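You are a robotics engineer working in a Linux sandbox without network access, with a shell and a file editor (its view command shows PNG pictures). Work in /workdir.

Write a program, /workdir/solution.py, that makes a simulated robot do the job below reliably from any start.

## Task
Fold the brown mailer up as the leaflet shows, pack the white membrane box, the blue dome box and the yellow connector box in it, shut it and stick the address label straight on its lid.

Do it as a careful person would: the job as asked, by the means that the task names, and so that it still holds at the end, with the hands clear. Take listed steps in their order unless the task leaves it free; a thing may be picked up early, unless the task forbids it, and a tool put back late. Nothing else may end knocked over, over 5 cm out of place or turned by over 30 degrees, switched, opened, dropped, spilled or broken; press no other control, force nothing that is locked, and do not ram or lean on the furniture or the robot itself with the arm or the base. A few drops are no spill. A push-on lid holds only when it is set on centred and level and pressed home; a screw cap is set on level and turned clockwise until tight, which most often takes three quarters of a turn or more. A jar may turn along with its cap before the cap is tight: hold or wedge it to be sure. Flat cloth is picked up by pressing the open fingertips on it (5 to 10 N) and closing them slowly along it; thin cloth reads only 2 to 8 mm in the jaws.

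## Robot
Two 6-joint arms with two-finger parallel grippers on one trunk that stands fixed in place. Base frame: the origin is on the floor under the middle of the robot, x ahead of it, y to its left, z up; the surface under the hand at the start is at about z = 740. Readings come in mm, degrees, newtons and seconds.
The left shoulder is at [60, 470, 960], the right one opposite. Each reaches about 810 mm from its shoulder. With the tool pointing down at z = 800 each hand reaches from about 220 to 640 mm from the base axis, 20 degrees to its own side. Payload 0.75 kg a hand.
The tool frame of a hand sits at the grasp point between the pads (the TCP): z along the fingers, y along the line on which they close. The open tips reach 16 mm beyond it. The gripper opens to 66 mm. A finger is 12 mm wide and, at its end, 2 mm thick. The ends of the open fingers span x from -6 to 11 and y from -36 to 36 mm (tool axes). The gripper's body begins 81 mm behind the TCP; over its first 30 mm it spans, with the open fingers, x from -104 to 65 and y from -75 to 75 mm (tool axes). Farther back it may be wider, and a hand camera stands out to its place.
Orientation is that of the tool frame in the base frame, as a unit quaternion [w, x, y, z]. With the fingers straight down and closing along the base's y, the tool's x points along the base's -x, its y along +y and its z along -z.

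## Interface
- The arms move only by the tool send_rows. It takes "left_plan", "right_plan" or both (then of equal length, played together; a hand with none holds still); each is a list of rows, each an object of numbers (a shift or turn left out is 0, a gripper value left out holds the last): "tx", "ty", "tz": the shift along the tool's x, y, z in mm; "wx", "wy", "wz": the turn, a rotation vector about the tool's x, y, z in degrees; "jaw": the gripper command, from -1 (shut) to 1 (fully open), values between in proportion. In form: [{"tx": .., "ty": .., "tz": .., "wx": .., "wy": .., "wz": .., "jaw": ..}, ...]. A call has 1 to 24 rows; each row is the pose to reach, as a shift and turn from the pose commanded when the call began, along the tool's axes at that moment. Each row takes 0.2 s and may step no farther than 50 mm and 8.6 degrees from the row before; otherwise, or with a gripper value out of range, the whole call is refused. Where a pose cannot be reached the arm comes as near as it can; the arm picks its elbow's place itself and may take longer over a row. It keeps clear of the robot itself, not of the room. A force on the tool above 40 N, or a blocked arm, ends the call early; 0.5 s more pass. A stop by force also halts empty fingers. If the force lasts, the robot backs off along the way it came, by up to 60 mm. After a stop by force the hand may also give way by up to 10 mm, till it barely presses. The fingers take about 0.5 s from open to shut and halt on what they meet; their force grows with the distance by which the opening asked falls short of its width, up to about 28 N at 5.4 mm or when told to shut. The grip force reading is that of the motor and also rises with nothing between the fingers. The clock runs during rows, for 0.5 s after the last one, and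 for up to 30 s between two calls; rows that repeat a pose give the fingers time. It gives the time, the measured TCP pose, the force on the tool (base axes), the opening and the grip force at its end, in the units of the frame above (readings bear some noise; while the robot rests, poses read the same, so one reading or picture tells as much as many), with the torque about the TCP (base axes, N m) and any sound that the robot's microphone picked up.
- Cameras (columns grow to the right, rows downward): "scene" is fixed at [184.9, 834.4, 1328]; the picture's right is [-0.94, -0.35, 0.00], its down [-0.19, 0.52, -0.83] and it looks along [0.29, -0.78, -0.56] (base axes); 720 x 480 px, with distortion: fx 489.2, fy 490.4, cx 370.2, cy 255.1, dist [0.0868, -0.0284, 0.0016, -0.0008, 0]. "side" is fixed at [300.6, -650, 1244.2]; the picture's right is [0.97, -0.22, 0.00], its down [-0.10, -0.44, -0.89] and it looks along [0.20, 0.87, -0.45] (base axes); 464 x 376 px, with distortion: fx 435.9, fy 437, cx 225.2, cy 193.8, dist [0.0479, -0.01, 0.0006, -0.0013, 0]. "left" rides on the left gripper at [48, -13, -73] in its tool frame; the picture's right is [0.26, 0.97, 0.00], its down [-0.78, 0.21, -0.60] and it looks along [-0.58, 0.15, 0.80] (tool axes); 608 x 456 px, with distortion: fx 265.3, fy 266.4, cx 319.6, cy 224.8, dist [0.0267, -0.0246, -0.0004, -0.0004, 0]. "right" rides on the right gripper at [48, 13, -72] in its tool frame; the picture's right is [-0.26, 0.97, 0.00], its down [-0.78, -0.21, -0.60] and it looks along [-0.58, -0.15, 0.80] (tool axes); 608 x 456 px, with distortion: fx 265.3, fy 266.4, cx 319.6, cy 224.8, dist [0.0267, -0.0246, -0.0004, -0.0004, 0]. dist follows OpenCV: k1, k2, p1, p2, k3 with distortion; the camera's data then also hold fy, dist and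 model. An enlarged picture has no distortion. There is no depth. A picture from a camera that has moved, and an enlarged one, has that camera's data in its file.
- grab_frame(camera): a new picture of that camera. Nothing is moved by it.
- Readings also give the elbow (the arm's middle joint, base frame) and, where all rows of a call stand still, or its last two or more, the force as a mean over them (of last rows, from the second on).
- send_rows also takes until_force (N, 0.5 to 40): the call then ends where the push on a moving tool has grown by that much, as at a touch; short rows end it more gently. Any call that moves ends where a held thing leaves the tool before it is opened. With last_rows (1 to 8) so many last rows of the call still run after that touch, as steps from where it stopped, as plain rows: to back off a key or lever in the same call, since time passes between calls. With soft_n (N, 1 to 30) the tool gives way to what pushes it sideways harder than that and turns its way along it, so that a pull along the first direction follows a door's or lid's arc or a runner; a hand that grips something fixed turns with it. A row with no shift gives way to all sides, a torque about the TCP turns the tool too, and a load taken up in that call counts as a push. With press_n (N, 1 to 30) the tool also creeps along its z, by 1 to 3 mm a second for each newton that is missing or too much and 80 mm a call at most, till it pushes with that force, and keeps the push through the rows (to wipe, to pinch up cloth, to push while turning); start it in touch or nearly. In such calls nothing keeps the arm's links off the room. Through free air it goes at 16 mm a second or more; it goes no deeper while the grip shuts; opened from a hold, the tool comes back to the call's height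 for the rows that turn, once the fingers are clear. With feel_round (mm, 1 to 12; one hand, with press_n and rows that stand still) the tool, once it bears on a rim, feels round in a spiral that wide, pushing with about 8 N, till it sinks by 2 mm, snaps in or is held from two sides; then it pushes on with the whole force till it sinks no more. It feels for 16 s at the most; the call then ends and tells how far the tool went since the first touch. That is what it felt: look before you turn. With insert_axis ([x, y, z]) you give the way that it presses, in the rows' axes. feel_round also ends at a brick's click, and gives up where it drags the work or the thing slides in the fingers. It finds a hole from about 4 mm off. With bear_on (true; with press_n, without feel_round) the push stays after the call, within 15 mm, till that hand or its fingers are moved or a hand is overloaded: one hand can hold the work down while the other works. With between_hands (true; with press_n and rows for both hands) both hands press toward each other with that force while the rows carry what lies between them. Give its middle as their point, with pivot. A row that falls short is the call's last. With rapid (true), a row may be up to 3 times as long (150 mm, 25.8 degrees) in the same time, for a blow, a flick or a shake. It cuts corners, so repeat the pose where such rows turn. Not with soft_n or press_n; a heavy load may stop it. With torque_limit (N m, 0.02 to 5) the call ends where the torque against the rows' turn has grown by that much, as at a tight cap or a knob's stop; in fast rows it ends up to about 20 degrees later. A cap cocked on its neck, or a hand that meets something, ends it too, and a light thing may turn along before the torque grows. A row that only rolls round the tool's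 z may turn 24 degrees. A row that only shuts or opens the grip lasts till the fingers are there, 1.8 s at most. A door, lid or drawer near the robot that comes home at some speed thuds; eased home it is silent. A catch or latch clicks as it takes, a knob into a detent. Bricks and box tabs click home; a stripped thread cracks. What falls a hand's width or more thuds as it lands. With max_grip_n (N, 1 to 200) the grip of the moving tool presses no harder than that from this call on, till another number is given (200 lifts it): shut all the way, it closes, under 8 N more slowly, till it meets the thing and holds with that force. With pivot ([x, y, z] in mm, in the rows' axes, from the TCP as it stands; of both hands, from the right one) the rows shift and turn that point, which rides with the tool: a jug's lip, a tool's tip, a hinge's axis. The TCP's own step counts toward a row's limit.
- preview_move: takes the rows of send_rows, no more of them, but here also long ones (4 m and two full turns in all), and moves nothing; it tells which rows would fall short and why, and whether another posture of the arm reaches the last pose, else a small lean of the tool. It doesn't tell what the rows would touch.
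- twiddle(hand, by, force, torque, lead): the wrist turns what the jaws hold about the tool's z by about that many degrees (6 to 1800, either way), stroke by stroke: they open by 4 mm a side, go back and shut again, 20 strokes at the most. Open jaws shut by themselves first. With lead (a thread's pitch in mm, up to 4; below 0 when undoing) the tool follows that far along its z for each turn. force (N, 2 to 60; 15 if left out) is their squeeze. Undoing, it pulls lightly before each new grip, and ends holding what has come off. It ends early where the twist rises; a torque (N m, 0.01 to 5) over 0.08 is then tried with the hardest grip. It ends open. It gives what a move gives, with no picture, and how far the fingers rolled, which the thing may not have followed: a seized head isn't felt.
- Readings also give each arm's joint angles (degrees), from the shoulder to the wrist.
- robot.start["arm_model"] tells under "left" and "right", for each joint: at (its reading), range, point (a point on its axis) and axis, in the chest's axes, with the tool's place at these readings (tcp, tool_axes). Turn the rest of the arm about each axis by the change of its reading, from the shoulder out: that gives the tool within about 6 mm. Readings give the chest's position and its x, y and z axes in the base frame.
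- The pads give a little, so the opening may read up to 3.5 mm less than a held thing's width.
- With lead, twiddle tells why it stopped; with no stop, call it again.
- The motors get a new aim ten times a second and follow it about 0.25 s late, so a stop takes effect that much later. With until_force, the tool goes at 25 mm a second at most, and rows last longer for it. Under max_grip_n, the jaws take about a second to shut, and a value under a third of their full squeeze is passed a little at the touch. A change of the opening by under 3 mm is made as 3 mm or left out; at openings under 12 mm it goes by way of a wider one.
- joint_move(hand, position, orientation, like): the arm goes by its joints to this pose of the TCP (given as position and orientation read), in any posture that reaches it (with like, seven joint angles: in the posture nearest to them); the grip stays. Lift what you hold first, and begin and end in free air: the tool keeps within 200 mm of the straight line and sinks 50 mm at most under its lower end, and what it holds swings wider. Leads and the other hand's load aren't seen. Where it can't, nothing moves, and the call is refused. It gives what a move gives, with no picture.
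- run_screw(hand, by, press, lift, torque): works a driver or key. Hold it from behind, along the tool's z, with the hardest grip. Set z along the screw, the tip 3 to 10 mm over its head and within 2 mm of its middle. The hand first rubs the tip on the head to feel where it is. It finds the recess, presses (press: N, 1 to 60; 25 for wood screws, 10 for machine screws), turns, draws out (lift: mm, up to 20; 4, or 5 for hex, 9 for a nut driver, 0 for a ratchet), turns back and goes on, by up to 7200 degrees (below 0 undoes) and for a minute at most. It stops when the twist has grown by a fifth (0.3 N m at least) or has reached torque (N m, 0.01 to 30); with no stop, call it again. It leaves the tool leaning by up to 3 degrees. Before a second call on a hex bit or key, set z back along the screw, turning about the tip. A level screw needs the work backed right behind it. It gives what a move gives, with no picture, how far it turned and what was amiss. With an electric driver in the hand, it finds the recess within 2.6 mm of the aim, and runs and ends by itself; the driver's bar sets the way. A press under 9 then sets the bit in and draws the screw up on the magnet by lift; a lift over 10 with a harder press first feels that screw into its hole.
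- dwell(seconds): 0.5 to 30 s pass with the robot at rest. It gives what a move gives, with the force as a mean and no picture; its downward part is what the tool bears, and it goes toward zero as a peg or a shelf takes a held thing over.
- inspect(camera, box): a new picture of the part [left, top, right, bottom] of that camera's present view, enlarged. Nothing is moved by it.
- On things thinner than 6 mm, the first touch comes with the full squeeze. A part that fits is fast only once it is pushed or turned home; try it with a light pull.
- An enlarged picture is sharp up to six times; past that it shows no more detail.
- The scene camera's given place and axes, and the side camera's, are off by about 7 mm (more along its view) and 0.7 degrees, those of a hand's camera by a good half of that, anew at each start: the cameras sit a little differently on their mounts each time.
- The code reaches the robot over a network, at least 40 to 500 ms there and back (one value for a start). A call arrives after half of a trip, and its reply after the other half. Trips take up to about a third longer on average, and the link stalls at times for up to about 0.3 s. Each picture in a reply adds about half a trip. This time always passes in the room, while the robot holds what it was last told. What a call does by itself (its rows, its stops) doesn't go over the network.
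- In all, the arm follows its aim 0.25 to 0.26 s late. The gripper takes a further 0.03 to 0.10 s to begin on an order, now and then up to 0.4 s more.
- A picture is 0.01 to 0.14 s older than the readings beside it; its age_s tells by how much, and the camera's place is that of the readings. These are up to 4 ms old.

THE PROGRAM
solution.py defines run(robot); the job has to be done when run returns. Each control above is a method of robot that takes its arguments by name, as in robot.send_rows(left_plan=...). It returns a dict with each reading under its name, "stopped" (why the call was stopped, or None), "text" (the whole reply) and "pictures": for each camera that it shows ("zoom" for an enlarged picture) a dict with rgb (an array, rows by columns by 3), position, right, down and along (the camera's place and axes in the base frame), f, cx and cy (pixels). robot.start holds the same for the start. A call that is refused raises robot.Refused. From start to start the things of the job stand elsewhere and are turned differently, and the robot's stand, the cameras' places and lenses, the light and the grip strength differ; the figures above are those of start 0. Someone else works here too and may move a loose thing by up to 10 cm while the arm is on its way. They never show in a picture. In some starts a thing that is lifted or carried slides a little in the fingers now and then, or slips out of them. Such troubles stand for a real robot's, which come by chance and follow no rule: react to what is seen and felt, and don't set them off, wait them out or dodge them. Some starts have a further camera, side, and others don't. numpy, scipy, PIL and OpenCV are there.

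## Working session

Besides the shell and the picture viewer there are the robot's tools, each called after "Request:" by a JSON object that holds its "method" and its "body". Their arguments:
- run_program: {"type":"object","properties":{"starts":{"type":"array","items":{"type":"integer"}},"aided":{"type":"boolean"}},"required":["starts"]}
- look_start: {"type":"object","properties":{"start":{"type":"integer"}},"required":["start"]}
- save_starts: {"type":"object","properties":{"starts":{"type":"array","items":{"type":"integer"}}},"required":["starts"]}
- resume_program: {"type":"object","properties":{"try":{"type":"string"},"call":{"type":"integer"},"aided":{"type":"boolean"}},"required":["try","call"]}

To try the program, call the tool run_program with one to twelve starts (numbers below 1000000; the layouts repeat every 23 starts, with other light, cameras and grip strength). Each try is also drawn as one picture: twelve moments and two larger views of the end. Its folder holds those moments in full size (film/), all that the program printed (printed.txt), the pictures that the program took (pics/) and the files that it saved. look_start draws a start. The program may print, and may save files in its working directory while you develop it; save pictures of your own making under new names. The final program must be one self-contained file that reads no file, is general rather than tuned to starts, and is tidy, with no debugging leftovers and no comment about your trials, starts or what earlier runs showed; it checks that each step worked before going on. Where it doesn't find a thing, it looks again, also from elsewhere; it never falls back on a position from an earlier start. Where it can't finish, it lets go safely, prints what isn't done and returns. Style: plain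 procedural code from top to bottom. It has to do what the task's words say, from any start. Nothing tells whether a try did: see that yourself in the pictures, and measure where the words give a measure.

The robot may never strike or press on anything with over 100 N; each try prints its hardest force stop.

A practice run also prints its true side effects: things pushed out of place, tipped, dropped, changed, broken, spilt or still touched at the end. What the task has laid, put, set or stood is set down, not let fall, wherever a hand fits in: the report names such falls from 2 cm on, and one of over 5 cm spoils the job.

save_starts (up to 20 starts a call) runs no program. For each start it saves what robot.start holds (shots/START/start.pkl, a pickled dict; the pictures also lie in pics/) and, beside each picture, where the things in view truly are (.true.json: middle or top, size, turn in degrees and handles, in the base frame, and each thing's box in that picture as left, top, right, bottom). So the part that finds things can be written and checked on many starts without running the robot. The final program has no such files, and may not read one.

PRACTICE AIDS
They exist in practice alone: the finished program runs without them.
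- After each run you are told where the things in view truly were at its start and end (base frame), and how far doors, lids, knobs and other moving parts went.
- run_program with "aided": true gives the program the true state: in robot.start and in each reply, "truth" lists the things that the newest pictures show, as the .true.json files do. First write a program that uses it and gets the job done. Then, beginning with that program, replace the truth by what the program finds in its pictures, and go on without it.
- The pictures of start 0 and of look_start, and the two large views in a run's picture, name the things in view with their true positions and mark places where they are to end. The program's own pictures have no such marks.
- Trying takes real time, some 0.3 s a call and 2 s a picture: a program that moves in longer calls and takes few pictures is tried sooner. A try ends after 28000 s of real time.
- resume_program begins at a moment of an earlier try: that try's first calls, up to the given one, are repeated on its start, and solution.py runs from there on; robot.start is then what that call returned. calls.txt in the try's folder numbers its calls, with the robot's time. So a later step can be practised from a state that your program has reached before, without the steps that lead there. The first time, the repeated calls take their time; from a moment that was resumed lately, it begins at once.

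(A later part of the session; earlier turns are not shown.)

Request:
{"method": "run_program", "body": {"starts": [1,2,3,4,7,9,10,11,13,14,15,17], "aided": true}}

```text
start 1: the program ran to its end; ended at 875 s after 651 calls; force stops 0; side effects: pk box lid is still touched; pk box right dust is still touched; pk box right roll is still touched; pk box right inner is still touched; picture: runs/104_start1/film.png
truly, at the start (base frame, mm): brown mailer middle [379.0, -66.0, 741.0], turned -96.0 degrees; white membrane box middle [553.0, 195.0, 748.0], turned 167.0 degrees; brown mailer inside top [383.0, -67.0, 743.0], turned -96.0 degrees; blue dome box middle [330.0, 232.0, 748.0], turned 34.0 degrees; yellow connector box middle [567.0, 102.0, 748.0], turned -62.0 degrees; address label middle [534.0, -313.0, 815.0], turned -93.0 degrees; brown mailer left inner wall middle [398.0, 106.0, 741.0], turned to 0.0 degrees (shut 90.0, open 0.0); brown mailer left wall top middle [395.0, 79.0, 741.0], turned to 0.0 degrees (shut 90.0, open 0.0); brown mailer right outer wall middle [366.0, -184.0, 741.0], turned to -0.0 degrees (shut 90.0, open 0.0); brown mailer right wall top middle [363.0, -211.0, 741.0], turned to 0.0 degrees (shut 90.0, open 0.0); brown mailer right inner wall middle [361.0, -238.0, 741.0], turned to 0.0 degrees (shut 90.0, open 0.0); brown mailer right back ear middle [438.0, -184.0, 741.0], turned to 0.0 degrees (shut 90.0, open 0.0); brown mailer left outer wall middle [392.0, 51.0, 741.0], turned to -0.0 degrees (shut 90.0, open 0.0); brown mailer right front ear middle [296.0, -169.0, 741.0], turned to -0.0 degrees (shut 90.0, open 0.0); brown mailer left front ear middle [320.0, 51.0, 741.0], turned to -0.0 degrees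 (shut 90.0, open 0.0); brown mailer left back ear middle [462.0, 36.0, 741.0], turned to 0.0 degrees (shut 90.0, open 0.0)
truly, at the end (base frame, mm): brown mailer middle [349.0, -82.0, 943.0], turned 167.0 degrees; white membrane box middle [374.0, -117.0, 938.0], turned -13.0 degrees; brown mailer inside top [347.0, -86.0, 942.0], turned 167.0 degrees; blue dome box middle [377.0, -106.0, 924.0], turned 60.0 degrees; yellow connector box middle [346.0, -101.0, 941.0], turned 63.0 degrees; address label middle [534.0, -313.0, 815.0], turned -93.0 degrees; brown mailer right front ear middle [291.0, -57.0, 1017.0], turned to 89.3 degrees (shut 90.0, open 0.0); brown mailer right wall top middle [287.0, -94.0, 1024.0], turned to 79.5 degrees (shut 90.0, open 0.0); brown mailer right outer wall middle [277.0, -79.0, 1007.0], turned to 89.4 degrees (shut 90.0, open 0.0); brown mailer right inner wall middle [283.0, -81.0, 1005.0], turned to 99.5 degrees (shut 90.0, open 0.0); brown mailer right lid wing middle [305.0, -94.0, 1006.0], turned to 156.8 degrees (shut 90.0, open 0.0); brown mailer right back ear middle [267.0, -99.0, 992.0], turned to 89.4 degrees (shut 90.0, open 0.0); brown mailer tuck flap middle [377.0, -62.0, 984.0], turned to 90.0 degrees (shut 90.0, open 0.0); brown mailer front wall middle [377.0, -58.0, 983.0], turned to 89.3 degrees (shut 90.0, open 0.0); brown mailer lid middle [363.0, -111.0, 978.0], turned to 89.6 degrees (shut 90.0, open 0.0); brown mailer back wall middle [335.0, -134.0, 939.0], turned to 91.2 degrees (shut 90.0, open 0.0)
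truly, parts that move: brown mailer left inner wall turns from 90 (shut) to 0 (open) degrees: 0 at the start, -0.3 to 109.8 on the way, 97.4 at the end; brown mailer left wall top turns from 90 (shut) to 0 (open) degrees: 0 at the start, -2.4 to 96 on the way, 81.7 at the end; brown mailer right outer wall turns from 90 (shut) to 0 (open) degrees: -0 at the start, -0.2 to 90.5 on the way, 89.4 at the end; brown mailer right wall top turns from 90 (shut) to 0 (open) degrees: 0 at the start, -2.5 to 90.7 on the way, 79.5 at the end; brown mailer right inner wall turns from 90 (shut) to 0 (open) degrees: 0 at the start, -0.1 to 110.5 on the way, 99.5 at the end; brown mailer right back ear turns from 90 (shut) to 0 (open) degrees: 0 at the start, -70.4 to 165.1 on the way, 89.4 at the end; brown mailer left outer wall turns from 90 (shut) to 0 (open) degrees: -0 at the start, -0.2 to 90.5 on the way, 89.5 at the end; brown mailer right front ear turns from 90 (shut) to 0 (open) degrees: -0 at the start, -0 to 158.4 on the way, 89.3 at the end

start 2: the program ran to its end; ended at 841 s after 663 calls; force stops 2, the hardest at 40 N; side effects: none; picture: runs/104_start2/film.png
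truly, at the start (base frame, mm): brown mailer middle [341.0, -102.0, 741.0], turned -82.0 degrees; white membrane box middle [430.0, 299.0, 748.0], turned 58.0 degrees; brown mailer inside top [345.0, -102.0, 743.0], turned -82.0 degrees; blue dome box middle [376.0, 180.0, 748.0], turned -138.0 degrees; yellow connector box middle [440.0, 86.0, 748.0], turned 51.0 degrees; address label middle [448.0, -313.0, 815.0], turned -84.0 degrees; brown mailer right back ear middle [427.0, -202.0, 741.0], turned to 0.0 degrees (shut 90.0, open 0.0); brown mailer right outer wall middle [357.0, -219.0, 741.0], turned to -0.0 degrees (shut 90.0, open 0.0); brown mailer right wall top middle [361.0, -247.0, 741.0], turned to 0.0 degrees (shut 90.0, open 0.0); label feeder middle [508.0, -306.0, 777.0], turned -84.0 degrees; brown mailer right inner wall middle [364.0, -273.0, 741.0], turned to 0.0 degrees (shut 90.0, open 0.0); brown mailer right lid wing middle [498.0, -181.0, 741.0], turned to 0.0 degrees (shut 90.0, open 0.0); brown mailer right front ear middle [285.0, -221.0, 741.0], turned to -0.0 degrees (shut 90.0, open 0.0); brown mailer back wall middle [413.0, -92.0, 741.0], turned to -0.0 degrees (shut 90.0, open 0.0); brown mailer lid middle [484.0, -82.0, 741.0], turned to -0.0 degrees (shut 90.0, open 0.0); brown mailer front wall middle [269.0, -112.0, 741.0], turned to 0.0 degrees (shut 90.0, open 0.0)
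truly, at the end (base frame, mm): brown mailer middle [363.0, 103.0, 741.0], turned -86.0 degrees; white membrane box middle [366.0, 106.0, 767.0], turned 94.0 degrees; brown mailer inside top [367.0, 104.0, 743.0], turned -86.0 degrees; blue dome box middle [366.0, 130.0, 751.0], turned 4.0 degrees; yellow connector box middle [370.0, 78.0, 751.0], turned 4.0 degrees; address label middle [368.0, 83.0, 802.0], turned -89.0 degrees; brown mailer left wall top middle [356.0, 193.0, 791.0], turned to 83.4 degrees (shut 90.0, open 0.0); brown mailer left lid wing middle [354.0, 185.0, 783.0], turned to 91.0 degrees (shut 90.0, open 0.0); brown mailer left outer wall middle [356.0, 197.0, 766.0], turned to 89.4 degrees (shut 90.0, open 0.0); brown mailer left inner wall middle [356.0, 190.0, 768.0], turned to 95.7 degrees (shut 90.0, open 0.0); brown mailer left front ear middle [328.0, 191.0, 765.0], turned to 89.4 degrees (shut 90.0, open 0.0); brown mailer left back ear middle [383.0, 195.0, 764.0], turned to 89.4 degrees (shut 90.0, open 0.0); label feeder middle [508.0, -306.0, 777.0], turned -84.0 degrees; brown mailer lid middle [365.0, 104.0, 800.0], turned to 76.9 degrees (shut 90.0, open 0.0); brown mailer tuck flap middle [318.0, 100.0, 789.0], turned to 99.6 degrees (shut 90.0, open 0.0); brown mailer front wall middle [314.0, 100.0, 766.0], turned to 89.3 degrees (shut 90.0, open 0.0)
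truly, parts that move: brown mailer right back ear turns from 90 (shut) to 0 (open) degrees: 0 at the start, -70.3 to 164.5 on the way, 89.4 at the end; brown mailer right outer wall turns from 90 (shut) to 0 (open) degrees: -0 at the start, -0.2 to 90.5 on the way, 89.5 at the end; brown mailer right wall top turns from 90 (shut) to 0 (open) degrees: 0 at the start, -4.1 to 82.1 on the way, 82 at the end; brown mailer right inner wall turns from 90 (shut) to 0 (open) degrees: 0 at the start, 0 to 111.6 on the way, 97.1 at the end; brown mailer right lid wing turns from 90 (shut) to 0 (open) degrees: 0 at the start, 0 to 172 on the way, 90.9 at the end; brown mailer right front ear turns from 90 (shut) to 0 (open) degrees: -0 at the start, -0 to 152.1 on the way, 89.4 at the end; brown mailer back wall turns from 90 (shut) to 0 (open) degrees: -0 at the start, -0.2 to 160.1 on the way, 91.2 at the end; brown mailer lid turns from 90 (shut) to 0 (open) degrees: -0 at the start, -64.5 to 90.4 on the way, 76.9 at the end

start 3: the program ran to its end; ended at 301 s after 249 calls; force stops 3, the hardest at 40 N; side effects: none; picture: runs/104_start3/film.png
truly, at the start (base frame, mm): brown mailer middle [324.0, 47.0, 741.0], turned -99.0 degrees; white membrane box middle [503.0, 283.0, 748.0], turned 157.0 degrees; brown mailer inside top [328.0, 47.0, 743.0], turned -99.0 degrees; blue dome box middle [519.0, 430.0, 748.0], turned -121.0 degrees; yellow connector box middle [434.0, 376.0, 748.0], turned -102.0 degrees; address label middle [513.0, -253.0, 815.0], turned -101.0 degrees; brown mailer front wall middle [253.0, 59.0, 741.0], turned to 0.0 degrees (shut 90.0, open 0.0); brown mailer right outer wall middle [305.0, -69.0, 741.0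], turned to -0.0 degrees (shut 90.0, open 0.0); brown mailer right front ear middle [236.0, -50.0, 741.0], turned to -0.0 degrees (shut 90.0, open 0.0); brown mailer right wall top middle [301.0, -97.0, 741.0], turned to 0.0 degrees (shut 90.0, open 0.0); brown mailer back wall middle [397.0, 36.0, 741.0], turned to -0.0 degrees (shut 90.0, open 0.0); brown mailer right back ear middle [377.0, -73.0, 741.0], turned to 0.0 degrees (shut 90.0, open 0.0); brown mailer right inner wall middle [297.0, -123.0, 741.0], turned to 0.0 degrees (shut 90.0, open 0.0); brown mailer left front ear middle [271.0, 168.0, 741.0], turned to -0.0 degrees (shut 90.0, open 0.0); brown mailer left outer wall middle [343.0, 164.0, 741.0], turned to -0.0 degrees (shut 90.0, open 0.0); brown mailer right lid wing middle [452.0, -74.0, 741.0], turned to 0.0 degrees (shut 90.0, open 0.0)
truly, at the end (base frame, mm): brown mailer middle [402.0, 206.0, 742.0], turned -93.0 degrees; white membrane box middle [600.0, 558.0, 748.0], turned 179.0 degrees; brown mailer inside top [406.0, 206.0, 743.0], turned -93.0 degrees; blue dome box middle [519.0, 430.0, 748.0], turned -121.0 degrees; yellow connector box middle [592.0, 393.0, 748.0], turned 0.0 degrees; address label middle [513.0, -253.0, 815.0], turned -101.0 degrees; brown mailer left front ear middle [343.0, 320.0, 759.0], turned to 0.4 degrees (shut 90.0, open 0.0); brown mailer left inner wall middle [411.0, 373.0, 758.0], turned to 40.1 degrees (shut 90.0, open 0.0); brown mailer front wall middle [336.0, 210.0, 759.0], turned to 43.7 degrees (shut 90.0, open 0.0); brown mailer left outer wall middle [408.0, 324.0, 742.0], turned to 0.6 degrees (shut 90.0, open 0.0); brown mailer left wall top middle [410.0, 352.0, 743.0], turned to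 0.6 degrees (shut 90.0, open 0.0); brown mailer left back ear middle [479.0, 313.0, 742.0], turned to 0.5 degrees (shut 90.0, open 0.0); brown mailer back wall middle [475.0, 202.0, 741.0], turned to 0.5 degrees (shut 90.0, open 0.0); brown mailer right front ear middle [331.0, 99.0, 758.0], turned to 0.2 degrees (shut 90.0, open 0.0); label feeder middle [573.0, -264.0, 777.0], turned -101.0 degrees; brown mailer left lid wing middle [552.0, 297.0, 742.0], turned to 0.3 degrees (shut 90.0, open 0.0)
truly, parts that move: brown mailer front wall turns from 90 (shut) to 0 (open) degrees: 0 at the start, 0 to 87.4 on the way, 43.7 at the end; brown mailer right outer wall turns from 90 (shut) to 0 (open) degrees: -0 at the start, -0.2 to 1.5 on the way, 0.4 at the end; brown mailer right front ear turns from 90 (shut) to 0 (open) degrees: -0 at the start, -0 to 0.2 on the way, 0.2 at the end; brown mailer right wall top turns from 90 (shut) to 0 (open) degrees: 0 at the start, 0 to 2.2 on the way, 0.6 at the end; brown mailer back wall turns from 90 (shut) to 0 (open) degrees: -0 at the start, -0.1 to 1.4 on the way, 0.5 at the end; brown mailer right back ear turns from 90 (shut) to 0 (open) degrees: 0 at the start, 0 to 0.5 on the way, 0.5 at the end; brown mailer right inner wall turns from 90 (shut) to 0 (open) degrees: 0 at the start, 0 to 87.8 on the way, 40.4 at the end; brown mailer left front ear turns from 90 (shut) to 0 (open) degrees: -0 at the start, -0 to 0.4 on the way, 0.4 at the end

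start 4: the program ran to its end; ended at 432 s after 336 calls; force stops 1, the hardest at 40 N; side effects: none; picture: runs/104_start4/film.png
truly, at the start (base frame, mm): brown mailer middle [382.0, 11.0, 741.0], turned -66.0 degrees; white membrane box middle [633.0, 263.0, 748.0], turned 50.0 degrees; brown mailer inside top [385.0, 13.0, 743.0], turned -66.0 degrees; blue dome box middle [294.0, 272.0, 748.0], turned -74.0 degrees; yellow connector box middle [500.0, 274.0, 748.0], turned 67.0 degrees; address label middle [296.0, -261.0, 815.0], turned -85.0 degrees; brown mailer front wall middle [315.0, -18.0, 741.0], turned to 0.0 degrees (shut 90.0, open 0.0); brown mailer right front ear middle [361.0, -119.0, 741.0], turned to -0.0 degrees (shut 90.0, open 0.0); brown mailer right outer wall middle [429.0, -97.0, 741.0], turned to -0.0 degrees (shut 90.0, open 0.0); brown mailer right wall top middle [440.0, -122.0, 741.0], turned to 0.0 degrees (shut 90.0, open 0.0); brown mailer back wall middle [449.0, 41.0, 741.0], turned to -0.0 degrees (shut 90.0, open 0.0); brown mailer left lid wing middle [474.0, 161.0, 741.0], turned to 0.0 degrees (shut 90.0, open 0.0); brown mailer right back ear middle [492.0, -61.0, 741.0], turned to 0.0 degrees (shut 90.0, open 0.0); brown mailer right inner wall middle [451.0, -147.0, 741.0], turned to 0.0 degrees (shut 90.0, open 0.0); brown mailer left inner wall middle [312.0, 170.0, 741.0], turned to 0.0 degrees (shut 90.0, open 0.0); brown mailer left back ear middle [403.0, 142.0, 741.0], turned to 0.0 degrees (shut 90.0, open 0.0)
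truly, at the end (base frame, mm): brown mailer middle [456.0, 408.0, 747.0], turned -85.0 degrees; white membrane box middle [604.0, 481.0, 748.0], turned -178.0 degrees; brown mailer inside top [459.0, 409.0, 749.0], turned -85.0 degrees; blue dome box middle [596.0, 406.0, 748.0], turned 1.0 degrees; yellow connector box middle [593.0, 351.0, 748.0], turned -179.0 degrees; address label middle [296.0, -261.0, 815.0], turned -85.0 degrees; label feeder middle [357.0, -256.0, 777.0], turned -85.0 degrees; brown mailer right front ear middle [400.0, 293.0, 758.0], turned to 0.9 degrees (shut 90.0, open 0.0); brown mailer front wall middle [390.0, 403.0, 758.0], turned to 49.2 degrees (shut 90.0, open 0.0); brown mailer right inner wall middle [467.0, 244.0, 765.0], turned to 47.6 degrees (shut 90.0, open 0.0); brown mailer right outer wall middle [465.0, 291.0, 747.0], turned to 0.6 degrees (shut 90.0, open 0.0); brown mailer right wall top middle [468.0, 263.0, 747.0], turned to -0.2 degrees (shut 90.0, open 0.0); brown mailer left front ear middle [381.0, 513.0, 757.0], turned to -0.0 degrees (shut 90.0, open 0.0); brown mailer right back ear middle [536.0, 304.0, 754.0], turned to 0.0 degrees (shut 90.0, open 0.0); brown mailer back wall middle [528.0, 415.0, 755.0], turned to -0.3 degrees (shut 90.0, open 0.0); brown mailer left outer wall middle [446.0, 526.0, 747.0], turned to 0.6 degrees (shut 90.0, open 0.0)
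truly, parts that move: brown mailer front wall turns from 90 (shut) to 0 (open) degrees: 0 at the start, 0 to 93.3 on the way, 49.2 at the end; brown mailer right front ear turns from 90 (shut) to 0 (open) degrees: -0 at the start, -0 to 1 on the way, 0.9 at the end; brown mailer right outer wall turns from 90 (shut) to 0 (open) degrees: -0 at the start, -0.7 to 3.3 on the way, 0.6 at the end; brown mailer right wall top turns from 90 (shut) to 0 (open) degrees: 0 at the start, -0.6 to 11 on the way, -0.2 at the end; brown mailer back wall turns from 90 (shut) to 0 (open) degrees: -0 at the start, -0.4 to 7.7 on the way, -0.3 at the end; brown mailer left lid wing turns from 90 (shut) to 0 (open) degrees: 0 at the start, 0 to 0.2 on the way, 0.2 at the end; brown mailer right back ear turns from 90 (shut) to 0 (open) degrees: 0 at the start, 0 to 0.2 on the way, 0 at the end; brown mailer right inner wall turns from 90 (shut) to 0 (open) degrees: 0 at the start, 0 to 100.5 on the way, 47.6 at the end

start 7: the program ran to its end; ended at 938 s after 624 calls; force stops 1, the hardest at 40 N; side effects: none; picture: runs/104_start7/film.png
truly, at the start (base frame, mm): brown mailer middle [404.0, -86.0, 741.0], turned -70.0 degrees; white membrane box middle [642.0, 214.0, 748.0], turned 91.0 degrees; brown mailer inside top [408.0, -84.0, 743.0], turned -70.0 degrees; blue dome box middle [410.0, 156.0, 748.0], turned 128.0 degrees; yellow connector box middle [365.0, 283.0, 748.0], turned 138.0 degrees; address label middle [298.0, -356.0, 815.0], turned -114.0 degrees; brown mailer front wall middle [336.0, -111.0, 741.0], turned to 0.0 degrees (shut 90.0, open 0.0); brown mailer right front ear middle [375.0, -214.0, 741.0], turned to -0.0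 degrees (shut 90.0, open 0.0); brown mailer left front ear middle [299.0, -6.0, 741.0], turned to -0.0 degrees (shut 90.0, open 0.0); brown mailer right outer wall middle [445.0, -196.0, 741.0], turned to -0.0 degrees (shut 90.0, open 0.0); brown mailer left inner wall middle [345.0, 77.0, 741.0], turned to 0.0 degrees (shut 90.0, open 0.0); brown mailer left outer wall middle [364.0, 25.0, 741.0], turned to -0.0 degrees (shut 90.0, open 0.0); brown mailer back wall middle [473.0, -60.0, 741.0], turned to -0.0 degrees (shut 90.0, open 0.0); brown mailer left wall top middle [354.0, 51.0, 741.0], turned to 0.0 degrees (shut 90.0, open 0.0); brown mailer right wall top middle [455.0, -223.0, 741.0], turned to 0.0 degrees (shut 90.0, open 0.0); brown mailer left back ear middle [434.0, 43.0, 741.0], turned to 0.0 degrees (shut 90.0, open 0.0)
truly, at the end (base frame, mm): brown mailer middle [360.0, 109.0, 741.0], turned -87.0 degrees; white membrane box middle [363.0, 111.0, 767.0], turned 93.0 degrees; brown mailer inside top [364.0, 109.0, 743.0], turned -87.0 degrees; blue dome box middle [361.0, 137.0, 751.0], turned 2.0 degrees; yellow connector box middle [365.0, 85.0, 751.0], turned 1.0 degrees; address label middle [298.0, -356.0, 815.0], turned -114.0 degrees; brown mailer left wall top middle [356.0, 199.0, 791.0], turned to 84.2 degrees (shut 90.0, open 0.0); brown mailer left outer wall middle [356.0, 202.0, 766.0], turned to 89.4 degrees (shut 90.0, open 0.0); brown mailer left back ear middle [383.0, 200.0, 764.0], turned to 89.4 degrees (shut 90.0, open 0.0); brown mailer left inner wall middle [356.0, 195.0, 767.0], turned to 94.9 degrees (shut 90.0, open 0.0); brown mailer left front ear middle [328.0, 198.0, 765.0], turned to 89.4 degrees (shut 90.0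, open 0.0); brown mailer left lid wing middle [356.0, 190.0, 772.0], turned to 91.7 degrees (shut 90.0, open 0.0); label feeder middle [354.0, -381.0, 777.0], turned -114.0 degrees; brown mailer lid middle [360.0, 109.0, 790.0], turned to 89.5 degrees (shut 90.0, open 0.0); brown mailer back wall middle [408.0, 111.0, 766.0], turned to 91.5 degrees (shut 90.0, open 0.0); brown mailer tuck flap middle [314.0, 107.0, 768.0], turned to 90.0 degrees (shut 90.0, open 0.0)
truly, parts that move: brown mailer front wall turns from 90 (shut) to 0 (open) degrees: 0 at the start, 0 to 89.7 on the way, 89 at the end; brown mailer right front ear turns from 90 (shut) to 0 (open) degrees: -0 at the start, -0 to 150.6 on the way, 89.4 at the end; brown mailer left front ear turns from 90 (shut) to 0 (open) degrees: -0 at the start, -0 to 158.5 on the way, 89.4 at the end; brown mailer right outer wall turns from 90 (shut) to 0 (open) degrees: -0 at the start, -0.5 to 90.5 on the way, 89.4 at the end; brown mailer left inner wall turns from 90 (shut) to 0 (open) degrees: 0 at the start, -0.1 to 109.8 on the way, 94.9 at the end; brown mailer left outer wall turns from 90 (shut) to 0 (open) degrees: -0 at the start, -0.7 to 90.6 on the way, 89.4 at the end; brown mailer back wall turns from 90 (shut) to 0 (open) degrees: -0 at the start, -0.1 to 159.8 on the way, 91.5 at the end; brown mailer left wall top turns from 90 (shut) to 0 (open) degrees: 0 at the start, -2.7 to 92.9 on the way, 84.2 at the end

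start 9: the program ran to its end; ended at 861 s after 698 calls; force stops 3, the hardest at 44 N; side effects: none; picture: runs/104_start9/film.png
truly, at the start (base frame, mm): brown mailer middle [452.0, -23.0, 741.0], turned 65.0 degrees; white membrane box middle [603.0, 128.0, 748.0], turned 100.0 degrees; brown mailer inside top [448.0, -21.0, 743.0], turned 65.0 degrees; blue dome box middle [431.0, 232.0, 748.0], turned -153.0 degrees; yellow connector box middle [329.0, 284.0, 748.0], turned 141.0 degrees; address label middle [377.0, -387.0, 815.0], turned -103.0 degrees; brown mailer left wall top middle [391.0, -155.0, 741.0], turned to 0.0 degrees (shut 90.0, open 0.0); brown mailer left inner wall middle [380.0, -180.0, 741.0], turned to 0.0 degrees (shut 90.0, open 0.0); brown mailer left outer wall middle [403.0, -130.0, 741.0], turned to -0.0 degrees (shut 90.0, open 0.0); brown mailer left back ear middle [341.0, -93.0, 741.0], turned to 0.0 degrees (shut 90.0, open 0.0); brown mailer left front ear middle [471.0, -153.0, 741.0], turned to -0.0 degrees (shut 90.0, open 0.0); brown mailer left lid wing middle [278.0, -52.0, 741.0], turned to 0.0 degrees (shut 90.0, open 0.0); brown mailer back wall middle [385.0, 8.0, 741.0], turned to -0.0 degrees (shut 90.0, open 0.0); brown mailer front wall middle [518.0, -53.0, 741.0], turned to 0.0 degrees (shut 90.0, open 0.0); brown mailer lid middle [320.0, 38.0, 741.0], turned to -0.0 degrees (shut 90.0, open 0.0); label feeder middle [436.0, -401.0, 777.0], turned -103.0 degrees
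truly, at the end (base frame, mm): brown mailer middle [372.0, 109.0, 741.0], turned -84.0 degrees; white membrane box middle [373.0, 113.0, 767.0], turned 95.0 degrees; brown mailer inside top [376.0, 110.0, 743.0], turned -84.0 degrees; blue dome box middle [375.0, 139.0, 751.0], turned 6.0 degrees; yellow connector box middle [382.0, 88.0, 751.0], turned 6.0 degrees; address label middle [371.0, 88.0, 790.0], turned -86.0 degrees; brown mailer left wall top middle [361.0, 199.0, 791.0], turned to 85.1 degrees (shut 90.0, open 0.0); label feeder middle [436.0, -401.0, 777.0], turned -103.0 degrees; brown mailer left outer wall middle [361.0, 202.0, 766.0], turned to 89.4 degrees (shut 90.0, open 0.0); brown mailer left lid wing middle [363.0, 190.0, 771.0], turned to 91.7 degrees (shut 90.0, open 0.0); brown mailer left inner wall middle [362.0, 195.0, 767.0], turned to 94.0 degrees (shut 90.0, open 0.0); brown mailer left front ear middle [334.0, 196.0, 765.0], turned to 89.4 degrees (shut 90.0, open 0.0); brown mailer left back ear middle [389.0, 202.0, 764.0], turned to 89.4 degrees (shut 90.0, open 0.0); brown mailer lid middle [372.0, 109.0, 788.0], turned to 91.5 degrees (shut 90.0, open 0.0); brown mailer front wall middle [323.0, 104.0, 766.0], turned to 89.4 degrees (shut 90.0, open 0.0); brown mailer tuck flap middle [326.0, 104.0, 765.0], turned to 88.0 degrees (shut 90.0, open 0.0)
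truly, parts that move: brown mailer left wall top turns from 90 (shut) to 0 (open) degrees: 0 at the start, -2.7 to 95.9 on the way, 85.1 at the end; brown mailer left inner wall turns from 90 (shut) to 0 (open) degrees: 0 at the start, 0 to 107.5 on the way, 94 at the end; brown mailer left outer wall turns from 90 (shut) to 0 (open) degrees: -0 at the start, -0.2 to 90.5 on the way, 89.4 at the end; brown mailer left back ear turns from 90 (shut) to 0 (open) degrees: 0 at the start, -38.3 to 163.2 on the way, 89.4 at the end; brown mailer left front ear turns from 90 (shut) to 0 (open) degrees: -0 at the start, -0 to 153.5 on the way, 89.4 at the end; brown mailer left lid wing turns from 90 (shut) to 0 (open) degrees: 0 at the start, 0 to 172 on the way, 91.7 at the end; brown mailer back wall turns from 90 (shut) to 0 (open) degrees: -0 at the start, -0.2 to 160.2 on the way, 91.2 at the end; brown mailer front wall turns from 90 (shut) to 0 (open) degrees: 0 at the start, 0 to 89.7 on the way, 89.4 at the end

start 10: the program ran to its end; ended at 354 s after 269 calls; force stops 2, the hardest at 40 N; side effects: none; picture: runs/104_start10/film.png
truly, at the start (base frame, mm): brown mailer middle [407.0, -28.0, 741.0], turned -122.0 degrees; white membrane box middle [457.0, 358.0, 748.0], turned -105.0 degrees; brown mailer inside top [411.0, -30.0, 743.0], turned -122.0 degrees; blue dome box middle [618.0, 72.0, 748.0], turned -87.0 degrees; yellow connector box middle [386.0, 196.0, 748.0], turned 92.0 degrees; address label middle [361.0, -313.0, 815.0], turned -105.0 degrees; brown mailer right outer wall middle [345.0, -128.0, 741.0], turned to -0.0 degrees (shut 90.0, open 0.0); brown mailer right wall top middle [330.0, -151.0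, 741.0], turned to 0.0 degrees (shut 90.0, open 0.0); brown mailer right inner wall middle [316.0, -174.0, 741.0], turned to 0.0 degrees (shut 90.0, open 0.0); brown mailer right front ear middle [288.0, -84.0, 741.0], turned to -0.0 degrees (shut 90.0, open 0.0); brown mailer right back ear middle [410.0, -159.0, 741.0], turned to 0.0 degrees (shut 90.0, open 0.0); brown mailer front wall middle [346.0, 11.0, 741.0], turned to 0.0 degrees (shut 90.0, open 0.0); brown mailer back wall middle [470.0, -66.0, 741.0], turned to -0.0 degrees (shut 90.0, open 0.0); brown mailer right lid wing middle [478.0, -189.0, 741.0], turned to 0.0 degrees (shut 90.0, open 0.0); label feeder middle [420.0, -329.0, 777.0], turned -105.0 degrees; brown mailer lid middle [530.0, -104.0, 741.0], turned to -0.0 degrees (shut 90.0, open 0.0)
truly, at the end (base frame, mm): brown mailer middle [385.0, 214.0, 742.0], turned -92.0 degrees; white membrane box middle [580.0, 406.0, 748.0], turned 1.0 degrees; brown mailer inside top [389.0, 213.0, 743.0], turned -92.0 degrees; blue dome box middle [498.0, 470.0, 748.0], turned 1.0 degrees; yellow connector box middle [582.0, 474.0, 748.0], turned -180.0 degrees; address label middle [361.0, -313.0, 815.0], turned -105.0 degrees; label feeder middle [420.0, -329.0, 777.0], turned -105.0 degrees; brown mailer left front ear middle [325.0, 326.0, 759.0], turned to 0.4 degrees (shut 90.0, open 0.0); brown mailer left inner wall middle [392.0, 380.0, 759.0], turned to 41.6 degrees (shut 90.0, open 0.0); brown mailer front wall middle [320.0, 216.0, 759.0], turned to 44.4 degrees (shut 90.0, open 0.0); brown mailer left outer wall middle [390.0, 331.0, 742.0], turned to 0.5 degrees (shut 90.0, open 0.0); brown mailer left wall top middle [391.0, 359.0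, 742.0], turned to 0.8 degrees (shut 90.0, open 0.0); brown mailer left back ear middle [461.0, 322.0, 742.0], turned to 0.5 degrees (shut 90.0, open 0.0); brown mailer back wall middle [459.0, 211.0, 741.0], turned to 0.5 degrees (shut 90.0, open 0.0); brown mailer right front ear middle [317.0, 105.0, 759.0], turned to 0.2 degrees (shut 90.0, open 0.0); brown mailer left lid wing middle [534.0, 308.0, 742.0], turned to 0.2 degrees (shut 90.0, open 0.0)
truly, parts that move: brown mailer right outer wall turns from 90 (shut) to 0 (open) degrees: -0 at the start, -0.2 to 1.4 on the way, 0.3 at the end; brown mailer right wall top turns from 90 (shut) to 0 (open) degrees: 0 at the start, -0.4 to 2.4 on the way, 0.7 at the end; brown mailer right inner wall turns from 90 (shut) to 0 (open) degrees: 0 at the start, -0.1 to 81.7 on the way, 39.3 at the end; brown mailer right front ear turns from 90 (shut) to 0 (open) degrees: -0 at the start, -0 to 0.2 on the way, 0.2 at the end; brown mailer right back ear turns from 90 (shut) to 0 (open) degrees: 0 at the start, 0 to 0.4 on the way, 0.4 at the end; brown mailer front wall turns from 90 (shut) to 0 (open) degrees: 0 at the start, 0 to 87.3 on the way, 44.4 at the end; brown mailer back wall turns from 90 (shut) to 0 (open) degrees: -0 at the start, -0.1 to 1.4 on the way, 0.5 at the end; brown mailer right lid wing turns from 90 (shut) to 0 (open) degrees: 0 at the start, 0 to 0.3 on the way, 0.3 at the end

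start 11: the program ran to its end; ended at 875 s after 643 calls; force stops 1, the hardest at 40 N; side effects: none; picture: runs/104_start11/film.png
truly, at the start (base frame, mm): brown mailer middle [421.0, 10.0, 741.0], turned -59.0 degrees; white membrane box middle [360.0, 336.0, 748.0], turned -84.0 degrees; brown mailer inside top [424.0, 12.0, 743.0], turned -59.0 degrees; blue dome box middle [440.0, 219.0, 748.0], turned 169.0 degrees; yellow connector box middle [545.0, 272.0, 748.0], turned 69.0 degrees; address label middle [586.0, -211.0, 815.0], turned -129.0 degrees; brown mailer left lid wing middle [495.0, 169.0, 741.0], turned to 0.0 degrees (shut 90.0, open 0.0); brown mailer right front ear middle [415.0, -122.0, 741.0], turned to -0.0 degrees (shut 90.0, open 0.0); brown mailer front wall middle [358.0, -27.0, 741.0], turned to 0.0 degrees (shut 90.0, open 0.0); brown mailer left back ear middle [426.0, 142.0, 741.0], turned to 0.0 degrees (shut 90.0, open 0.0); brown mailer left inner wall middle [333.0, 159.0, 741.0], turned to 0.0 degrees (shut 90.0, open 0.0); brown mailer right outer wall middle [481.0, -92.0, 741.0], turned to -0.0 degrees (shut 90.0, open 0.0); brown mailer left wall top middle [347.0, 136.0, 741.0], turned to -0.0 degrees (shut 90.0, open 0.0); brown mailer right wall top middle [495.0, -116.0, 741.0], turned to 0.0 degrees (shut 90.0, open 0.0); brown mailer left outer wall middle [361.0, 112.0, 741.0], turned to -0.0 degrees (shut 90.0, open 0.0); brown mailer right inner wall middle [509.0, -139.0, 741.0], turned to 0.0 degrees (shut 90.0, open 0.0)
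truly, at the end (base frame, mm): brown mailer middle [367.0, 107.0, 741.0], turned -87.0 degrees; white membrane box middle [372.0, 109.0, 767.0], turned -87.0 degrees; brown mailer inside top [371.0, 107.0, 743.0], turned -87.0 degrees; blue dome box middle [367.0, 134.0, 751.0], turned 3.0 degrees; yellow connector box middle [369.0, 82.0, 751.0], turned 2.0 degrees; address label middle [586.0, -211.0, 815.0], turned -129.0 degrees; brown mailer left wall top middle [362.0, 197.0, 791.0], turned to 87.5 degrees (shut 90.0, open 0.0); brown mailer left outer wall middle [362.0, 201.0, 766.0], turned to 89.4 degrees (shut 90.0, open 0.0); brown mailer left inner wall middle [363.0, 193.0, 767.0], turned to 91.6 degrees (shut 90.0, open 0.0); brown mailer left back ear middle [390.0, 199.0, 764.0], turned to 89.4 degrees (shut 90.0, open 0.0); brown mailer left front ear middle [334.0, 196.0, 765.0], turned to 89.4 degrees (shut 90.0, open 0.0); brown mailer left lid wing middle [363.0, 189.0, 771.0], turned to 91.5 degrees (shut 90.0, open 0.0); label feeder middle [634.0, -250.0, 777.0], turned -129.0 degrees; brown mailer lid middle [368.0, 107.0, 788.0], turned to 91.0 degrees (shut 90.0, open 0.0); brown mailer back wall middle [415.0, 110.0, 766.0], turned to 91.5 degrees (shut 90.0, open 0.0); brown mailer tuck flap middle [322.0, 104.0, 765.0], turned to 88.5 degrees (shut 90.0, open 0.0)
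truly, parts that move: brown mailer left lid wing turns from 90 (shut) to 0 (open) degrees: 0 at the start, -0.1 to 172 on the way, 91.5 at the end; brown mailer right front ear turns from 90 (shut) to 0 (open) degrees: -0 at the start, -0 to 157 on the way, 89.4 at the end; brown mailer front wall turns from 90 (shut) to 0 (open) degrees: 0 at the start, 0 to 89.7 on the way, 89 at the end; brown mailer left back ear turns from 90 (shut) to 0 (open) degrees: 0 at the start, -35.7 to 162.6 on the way, 89.4 at the end; brown mailer left inner wall turns from 90 (shut) to 0 (open) degrees: 0 at the start, -0.1 to 108 on the way, 91.6 at the end; brown mailer right outer wall turns from 90 (shut) to 0 (open) degrees: -0 at the start, -0.2 to 90.5 on the way, 89.4 at the end; brown mailer left wall top turns from 90 (shut) to 0 (open) degrees: -0 at the start, -2.9 to 93.3 on the way, 87.5 at the end; brown mailer right wall top turns from 90 (shut) to 0 (open) degrees: 0 at the start, -3.4 to 95.1 on the way, 85.7 at the end

start 13: the program ran to its end; ended at 356 s after 230 calls; force stops 0; side effects: none; picture: runs/104_start13/film.png
truly, at the start (base frame, mm): brown mailer middle [330.0, 114.0, 741.0], turned -83.0 degrees; white membrane box middle [567.0, 364.0, 748.0], turned -159.0 degrees; brown mailer inside top [334.0, 114.0, 743.0], turned -83.0 degrees; blue dome box middle [367.0, 352.0, 748.0], turned 9.0 degrees; yellow connector box middle [479.0, 491.0, 748.0], turned 135.0 degrees; address label middle [389.0, -201.0, 815.0], turned -102.0 degrees; brown mailer right front ear middle [272.0, -5.0, 741.0], turned to -0.0 degrees (shut 90.0, open 0.0); brown mailer right outer wall middle [344.0, -3.0, 741.0], turned to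 -0.0 degrees (shut 90.0, open 0.0); brown mailer right wall top middle [348.0, -31.0, 741.0], turned to 0.0 degrees (shut 90.0, open 0.0); brown mailer front wall middle [258.0, 105.0, 741.0], turned to 0.0 degrees (shut 90.0, open 0.0); brown mailer right inner wall middle [351.0, -58.0, 741.0], turned to 0.0 degrees (shut 90.0, open 0.0); brown mailer right back ear middle [415.0, 13.0, 741.0], turned to 0.0 degrees (shut 90.0, open 0.0); brown mailer back wall middle [403.0, 123.0, 741.0], turned to -0.0 degrees (shut 90.0, open 0.0); brown mailer right lid wing middle [486.0, 32.0, 741.0], turned to 0.0 degrees (shut 90.0, open 0.0); brown mailer left front ear middle [246.0, 215.0, 741.0], turned to -0.0 degrees (shut 90.0, open 0.0); brown mailer left outer wall middle [316.0, 231.0, 741.0], turned to -0.0 degrees (shut 90.0, open 0.0)
truly, at the end (base frame, mm): brown mailer middle [385.0, 224.0, 742.0], turned -93.0 degrees; white membrane box middle [589.0, 517.0, 748.0], turned -179.0 degrees; brown mailer inside top [389.0, 224.0, 743.0], turned -93.0 degrees; blue dome box middle [583.0, 447.0, 748.0], turned 1.0 degrees; yellow connector box middle [479.0, 491.0, 748.0], turned 135.0 degrees; address label middle [389.0, -201.0, 815.0], turned -102.0 degrees; brown mailer left front ear middle [327.0, 338.0, 759.0], turned to 0.1 degrees (shut 90.0, open 0.0); brown mailer left inner wall middle [395.0, 391.0, 758.0], turned to 40.2 degrees (shut 90.0, open 0.0); brown mailer front wall middle [320.0, 228.0, 760.0], turned to 47.1 degrees (shut 90.0, open 0.0); brown mailer left outer wall middle [392.0, 342.0, 742.0], turned to 0.4 degrees (shut 90.0, open 0.0); brown mailer left wall top middle [393.0, 370.0, 742.0], turned to 0.7 degrees (shut 90.0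, open 0.0); label feeder middle [449.0, -214.0, 777.0], turned -102.0 degrees; brown mailer left back ear middle [463.0, 330.0, 742.0], turned to 0.4 degrees (shut 90.0, open 0.0); brown mailer back wall middle [458.0, 220.0, 741.0], turned to 0.5 degrees (shut 90.0, open 0.0); brown mailer right front ear middle [314.0, 118.0, 759.0], turned to 0.2 degrees (shut 90.0, open 0.0); brown mailer left lid wing middle [535.0, 315.0, 742.0], turned to 0.2 degrees (shut 90.0, open 0.0)
truly, parts that move: brown mailer right front ear turns from 90 (shut) to 0 (open) degrees: -0 at the start, -0 to 0.2 on the way, 0.2 at the end; brown mailer right outer wall turns from 90 (shut) to 0 (open) degrees: -0 at the start, -0.7 to 0.9 on the way, 0.2 at the end; brown mailer right wall top turns from 90 (shut) to 0 (open) degrees: 0 at the start, 0 to 1.3 on the way, 0 at the end; brown mailer front wall turns from 90 (shut) to 0 (open) degrees: 0 at the start, 0 to 89.9 on the way, 47.1 at the end; brown mailer right inner wall turns from 90 (shut) to 0 (open) degrees: 0 at the start, 0 to 67.2 on the way, 32.6 at the end; brown mailer right back ear turns from 90 (shut) to 0 (open) degrees: 0 at the start, 0 to 0.5 on the way, 0.5 at the end; brown mailer back wall turns from 90 (shut) to 0 (open) degrees: -0 at the start, -0.1 to 1.6 on the way, 0.5 at the end; brown mailer right lid wing turns from 90 (shut) to 0 (open) degrees: 0 at the start, 0 to 0.2 on the way, 0.2 at the end

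start 14: the program ran to its end; ended at 304 s after 233 calls; force stops 0; side effects: pk box is still touched; picture: runs/104_start14/film.png
truly, at the start (base frame, mm): brown mailer middle [382.0, 21.0, 741.0], turned -98.0 degrees; white membrane box middle [571.0, 288.0, 748.0], turned 22.0 degrees; brown mailer inside top [386.0, 20.0, 743.0], turned -98.0 degrees; blue dome box middle [337.0, 240.0, 748.0], turned 162.0 degrees; yellow connector box middle [430.0, 267.0, 748.0], turned 77.0 degrees; address label middle [390.0, -335.0, 815.0], turned -106.0 degrees; brown mailer left inner wall middle [406.0, 192.0, 741.0], turned to 0.0 degrees (shut 90.0, open 0.0); brown mailer left wall top middle [402.0, 165.0, 741.0], turned to 0.0 degrees (shut 90.0, open 0.0); brown mailer left outer wall middle [398.0, 138.0, 741.0], turned to -0.0 degrees (shut 90.0, open 0.0); brown mailer left front ear middle [326.0, 140.0, 741.0], turned to -0.0 degrees (shut 90.0, open 0.0); brown mailer left back ear middle [468.0, 121.0, 741.0], turned to 0.0 degrees (shut 90.0, open 0.0); brown mailer front wall middle [310.0, 31.0, 741.0], turned to 0.0 degrees (shut 90.0, open 0.0); brown mailer left lid wing middle [540.0, 100.0, 741.0], turned to 0.0 degrees (shut 90.0, open 0.0); brown mailer back wall middle [455.0, 11.0, 741.0], turned to -0.0 degrees (shut 90.0, open 0.0); brown mailer right front ear middle [297.0, -79.0, 741.0], turned to -0.0 degrees (shut 90.0, open 0.0); brown mailer right outer wall middle [367.0, -96.0, 741.0], turned to -0.0 degrees (shut 90.0, open 0.0)
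truly, at the end (base frame, mm): brown mailer middle [361.0, 398.0, 1084.0], turned 1.0 degrees; white membrane box middle [482.0, 440.0, 748.0], turned 0.0 degrees; brown mailer inside top [361.0, 400.0, 1088.0], turned 1.0 degrees; blue dome box middle [591.0, 402.0, 748.0], turned -180.0 degrees; yellow connector box middle [585.0, 458.0, 748.0], turned -179.0 degrees; address label middle [390.0, -335.0, 815.0], turned -106.0 degrees; brown mailer front wall middle [363.0, 339.0, 1044.0], turned to 26.3 degrees (shut 90.0, open 0.0); brown mailer left front ear middle [253.0, 338.0, 1041.0], turned to 0.2 degrees (shut 90.0, open 0.0); brown mailer left outer wall middle [243.0, 396.0, 1081.0], turned to 0.5 degrees (shut 90.0, open 0.0); brown mailer left wall top middle [215.0, 395.0, 1080.0], turned to 0.9 degrees (shut 90.0, open 0.0); brown mailer right front ear middle [474.0, 342.0, 1048.0], turned to 0.1 degrees (shut 90.0, open 0.0); brown mailer back wall middle [358.0, 451.0, 1134.0], turned to -0.0 degrees (shut 90.0, open 0.0); brown mailer left inner wall middle [194.0, 384.0, 1091.0], turned to 40.7 degrees (shut 90.0, open 0.0); brown mailer right outer wall middle [479.0, 400.0, 1088.0], turned to 0.3 degrees (shut 90.0, open 0.0); brown mailer left back ear middle [248.0, 448.0, 1130.0], turned to 0.3 degrees (shut 90.0, open 0.0); brown mailer right wall top middle [507.0, 400.0, 1089.0], turned to 0.8 degrees (shut 90.0, open 0.0)
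truly, parts that move: brown mailer left inner wall turns from 90 (shut) to 0 (open) degrees: 0 at the start, -0.1 to 83.6 on the way, 40.7 at the end; brown mailer left wall top turns from 90 (shut) to 0 (open) degrees: 0 at the start, -0.5 to 10.7 on the way, 0.9 at the end; brown mailer left outer wall turns from 90 (shut) to 0 (open) degrees: -0 at the start, -0.2 to 4.2 on the way, 0.5 at the end; brown mailer left front ear turns from 90 (shut) to 0 (open) degrees: -0 at the start, -0 to 0.3 on the way, 0.2 at the end; brown mailer left back ear turns from 90 (shut) to 0 (open) degrees: 0 at the start, 0 to 0.4 on the way, 0.3 at the end; brown mailer front wall turns from 90 (shut) to 0 (open) degrees: 0 at the start, 0 to 59.6 on the way, 26.3 at the end; brown mailer left lid wing turns from 90 (shut) to 0 (open) degrees: 0 at the start, 0 to 0.2 on the way, 0.2 at the end; brown mailer back wall turns from 90 (shut) to 0 (open) degrees: -0 at the start, -0.1 to 0.3 on the way, -0 at the end

start 15: the program ran to its end; ended at 427 s after 310 calls; force stops 0; side effects: none; picture: runs/104_start15/film.png
truly, at the start (base frame, mm): brown mailer middle [420.0, 46.0, 741.0], turned -19.0 degrees; white membrane box middle [610.0, 255.0, 748.0], turned -54.0 degrees; brown mailer inside top [421.0, 49.0, 743.0], turned -19.0 degrees; blue dome box middle [304.0, 238.0, 748.0], turned -105.0 degrees; yellow connector box middle [470.0, 370.0, 748.0], turned 154.0 degrees; address label middle [297.0, -247.0, 815.0], turned -121.0 degrees; brown mailer left lid wing middle [373.0, 215.0, 741.0], turned to 0.0 degrees (shut 90.0, open 0.0); brown mailer tuck flap middle [488.0, 246.0, 741.0], turned to -0.0 degrees (shut 90.0, open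 0.0); brown mailer left front ear middle [292.0, 13.0, 741.0], turned to -0.0 degrees (shut 90.0, open 0.0); brown mailer lid middle [466.0, 182.0, 741.0], turned to -0.0 degrees (shut 90.0, open 0.0); brown mailer left outer wall middle [308.0, 84.0, 741.0], turned to -0.0 degrees (shut 90.0, open 0.0); brown mailer left wall top middle [282.0, 92.0, 741.0], turned to -0.0 degrees (shut 90.0, open 0.0); brown mailer front wall middle [397.0, -23.0, 741.0], turned to 0.0 degrees (shut 90.0, open 0.0); brown mailer left inner wall middle [256.0, 101.0, 741.0], turned to -0.0 degrees (shut 90.0, open 0.0); brown mailer left back ear middle [338.0, 149.0, 741.0], turned to 0.0 degrees (shut 90.0, open 0.0); brown mailer back wall middle [444.0, 115.0, 741.0], turned to -0.0 degrees (shut 90.0, open 0.0)
truly, at the end (base frame, mm): brown mailer middle [387.0, 208.0, 742.0], turned -96.0 degrees; white membrane box middle [492.0, 441.0, 748.0], turned 0.0 degrees; brown mailer inside top [391.0, 207.0, 743.0], turned -96.0 degrees; blue dome box middle [595.0, 404.0, 748.0], turned -5.0 degrees; yellow connector box middle [591.0, 456.0, 748.0], turned 180.0 degrees; address label middle [297.0, -247.0, 815.0], turned -121.0 degrees; label feeder middle [349.0, -278.0, 777.0], turned -121.0 degrees; brown mailer left front ear middle [335.0, 325.0, 758.0], turned to 0.3 degrees (shut 90.0, open 0.0); brown mailer left inner wall middle [406.0, 373.0, 758.0], turned to 41.9 degrees (shut 90.0, open 0.0); brown mailer front wall middle [322.0, 215.0, 759.0], turned to 43.9 degrees (shut 90.0, open 0.0); brown mailer left outer wall middle [400.0, 325.0, 742.0], turned to 0.3 degrees (shut 90.0, open 0.0); brown mailer left wall top middle [403.0, 353.0, 742.0], turned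 to 0.7 degrees (shut 90.0, open 0.0); brown mailer left back ear middle [471.0, 310.0, 742.0], turned to 0.5 degrees (shut 90.0, open 0.0); brown mailer back wall middle [460.0, 199.0, 741.0], turned to 0.3 degrees (shut 90.0, open 0.0); brown mailer right front ear middle [310.0, 105.0, 758.0], turned to 0.3 degrees (shut 90.0, open 0.0); brown mailer left lid wing middle [542.0, 290.0, 742.0], turned to 0.9 degrees (shut 90.0, open 0.0)
truly, parts that move: brown mailer left lid wing turns from 90 (shut) to 0 (open) degrees: 0 at the start, 0 to 1 on the way, 0.9 at the end; brown mailer tuck flap turns from 90 (shut) to 0 (open) degrees: -0 at the start, -0 to 87.6 on the way, 46.2 at the end; brown mailer left front ear turns from 90 (shut) to 0 (open) degrees: -0 at the start, -0 to 0.3 on the way, 0.3 at the end; brown mailer lid turns from 90 (shut) to 0 (open) degrees: -0 at the start, -0.1 to 2.5 on the way, 0.2 at the end; brown mailer left outer wall turns from 90 (shut) to 0 (open) degrees: -0 at the start, -0.2 to 1.3 on the way, 0.3 at the end; brown mailer left wall top turns from 90 (shut) to 0 (open) degrees: -0 at the start, -0.1 to 7.2 on the way, 0.7 at the end; brown mailer front wall turns from 90 (shut) to 0 (open) degrees: 0 at the start, 0 to 86.6 on the way, 43.9 at the end; brown mailer left inner wall turns from 90 (shut) to 0 (open) degrees: -0 at the start, -0.2 to 86.8 on the way, 41.9 at the end

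start 17: the program ran to its end; ended at 493 s after 290 calls; force stops 0; side effects: none; picture: runs/104_start17/film.png
truly, at the start (base frame, mm): brown mailer middle [436.0, 117.0, 741.0], turned 69.0 degrees; white membrane box middle [462.0, 342.0, 748.0], turned -164.0 degrees; brown mailer inside top [433.0, 118.0, 743.0], turned 69.0 degrees; blue dome box middle [291.0, 375.0, 748.0], turned -80.0 degrees; yellow connector box middle [291.0, -107.0, 748.0], turned -51.0 degrees; address label middle [431.0, -264.0, 815.0], turned -127.0 degrees; brown mailer left inner wall middle [373.0, -44.0, 741.0], turned to 0.0 degrees (shut 90.0, open 0.0); brown mailer right back ear middle [410.0, 246.0, 741.0], turned to 0.0 degrees (shut 90.0, open 0.0); brown mailer right inner wall middle [499.0, 278.0, 741.0], turned to 0.0 degrees (shut 90.0, open 0.0); brown mailer right wall top middle [490.0, 252.0, 741.0], turned to 0.0 degrees (shut 90.0, open 0.0); brown mailer left wall top middle [383.0, -19.0, 741.0], turned to 0.0 degrees (shut 90.0, open 0.0); brown mailer right outer wall middle [479.0, 226.0, 741.0], turned to -0.0 degrees (shut 90.0, open 0.0); brown mailer right lid wing middle [337.0, 262.0, 741.0], turned to 0.0 degrees (shut 90.0, open 0.0); brown mailer left outer wall middle [393.0, 7.0, 741.0], turned to -0.0 degrees (shut 90.0, open 0.0); brown mailer left back ear middle [329.0, 40.0, 741.0], turned to 0.0 degrees (shut 90.0, open 0.0); brown mailer left front ear middle [463.0, -13.0, 741.0], turned to -0.0 degrees (shut 90.0, open 0.0)
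truly, at the end (base frame, mm): brown mailer middle [378.0, 164.0, 742.0], turned -90.0 degrees; white membrane box middle [590.0, 471.0, 748.0], turned -180.0 degrees; brown mailer inside top [382.0, 164.0, 743.0], turned -90.0 degrees; blue dome box middle [590.0, 400.0, 748.0], turned 0.0 degrees; yellow connector box middle [596.0, 350.0, 748.0], turned 0.0 degrees; address label middle [431.0, -264.0, 815.0], turned -127.0 degrees; brown mailer left inner wall middle [379.0, 330.0, 759.0], turned to 43.6 degrees (shut 90.0, open 0.0); brown mailer left front ear middle [314.0, 275.0, 759.0], turned to 0.3 degrees (shut 90.0, open 0.0); brown mailer left wall top middle [379.0, 310.0, 742.0], turned to 0.7 degrees (shut 90.0, open 0.0); label feeder middle [480.0, -301.0, 777.0], turned -127.0 degrees; brown mailer left outer wall middle [379.0, 282.0, 742.0], turned to 0.5 degrees (shut 90.0, open 0.0); brown mailer left back ear middle [450.0, 275.0, 742.0], turned to 0.4 degrees (shut 90.0, open 0.0); brown mailer front wall middle [313.0, 165.0, 760.0], turned to 46.1 degrees (shut 90.0, open 0.0); brown mailer left lid wing middle [524.0, 263.0, 742.0], turned to 1.0 degrees (shut 90.0, open 0.0); brown mailer back wall middle [451.0, 164.0, 741.0], turned to 0.4 degrees (shut 90.0, open 0.0); brown mailer lid middle [523.0, 164.0, 742.0], turned to 0.1 degrees (shut 90.0, open 0.0)
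truly, parts that move: brown mailer left inner wall turns from 90 (shut) to 0 (open) degrees: 0 at the start, 0 to 91 on the way, 43.6 at the end; brown mailer right back ear turns from 90 (shut) to 0 (open) degrees: 0 at the start, 0 to 0.5 on the way, 0.5 at the end; brown mailer right inner wall turns from 90 (shut) to 0 (open) degrees: 0 at the start, 0 to 96.3 on the way, 48.8 at the end; brown mailer right wall top turns from 90 (shut) to 0 (open) degrees: 0 at the start, 0 to 5.8 on the way, 0.7 at the end; brown mailer left wall top turns from 90 (shut) to 0 (open) degrees: 0 at the start, 0 to 3.3 on the way, 0.7 at the end; brown mailer right outer wall turns from 90 (shut) to 0 (open) degrees: -0 at the start, -0.2 to 2.5 on the way, 0.2 at the end; brown mailer right lid wing turns from 90 (shut) to 0 (open) degrees: 0 at the start, 0 to 0.8 on the way, 0.7 at the end; brown mailer left outer wall turns from 90 (shut) to 0 (open) degrees: -0 at the start, -0.2 to 2 on the way, 0.5 at the end
```

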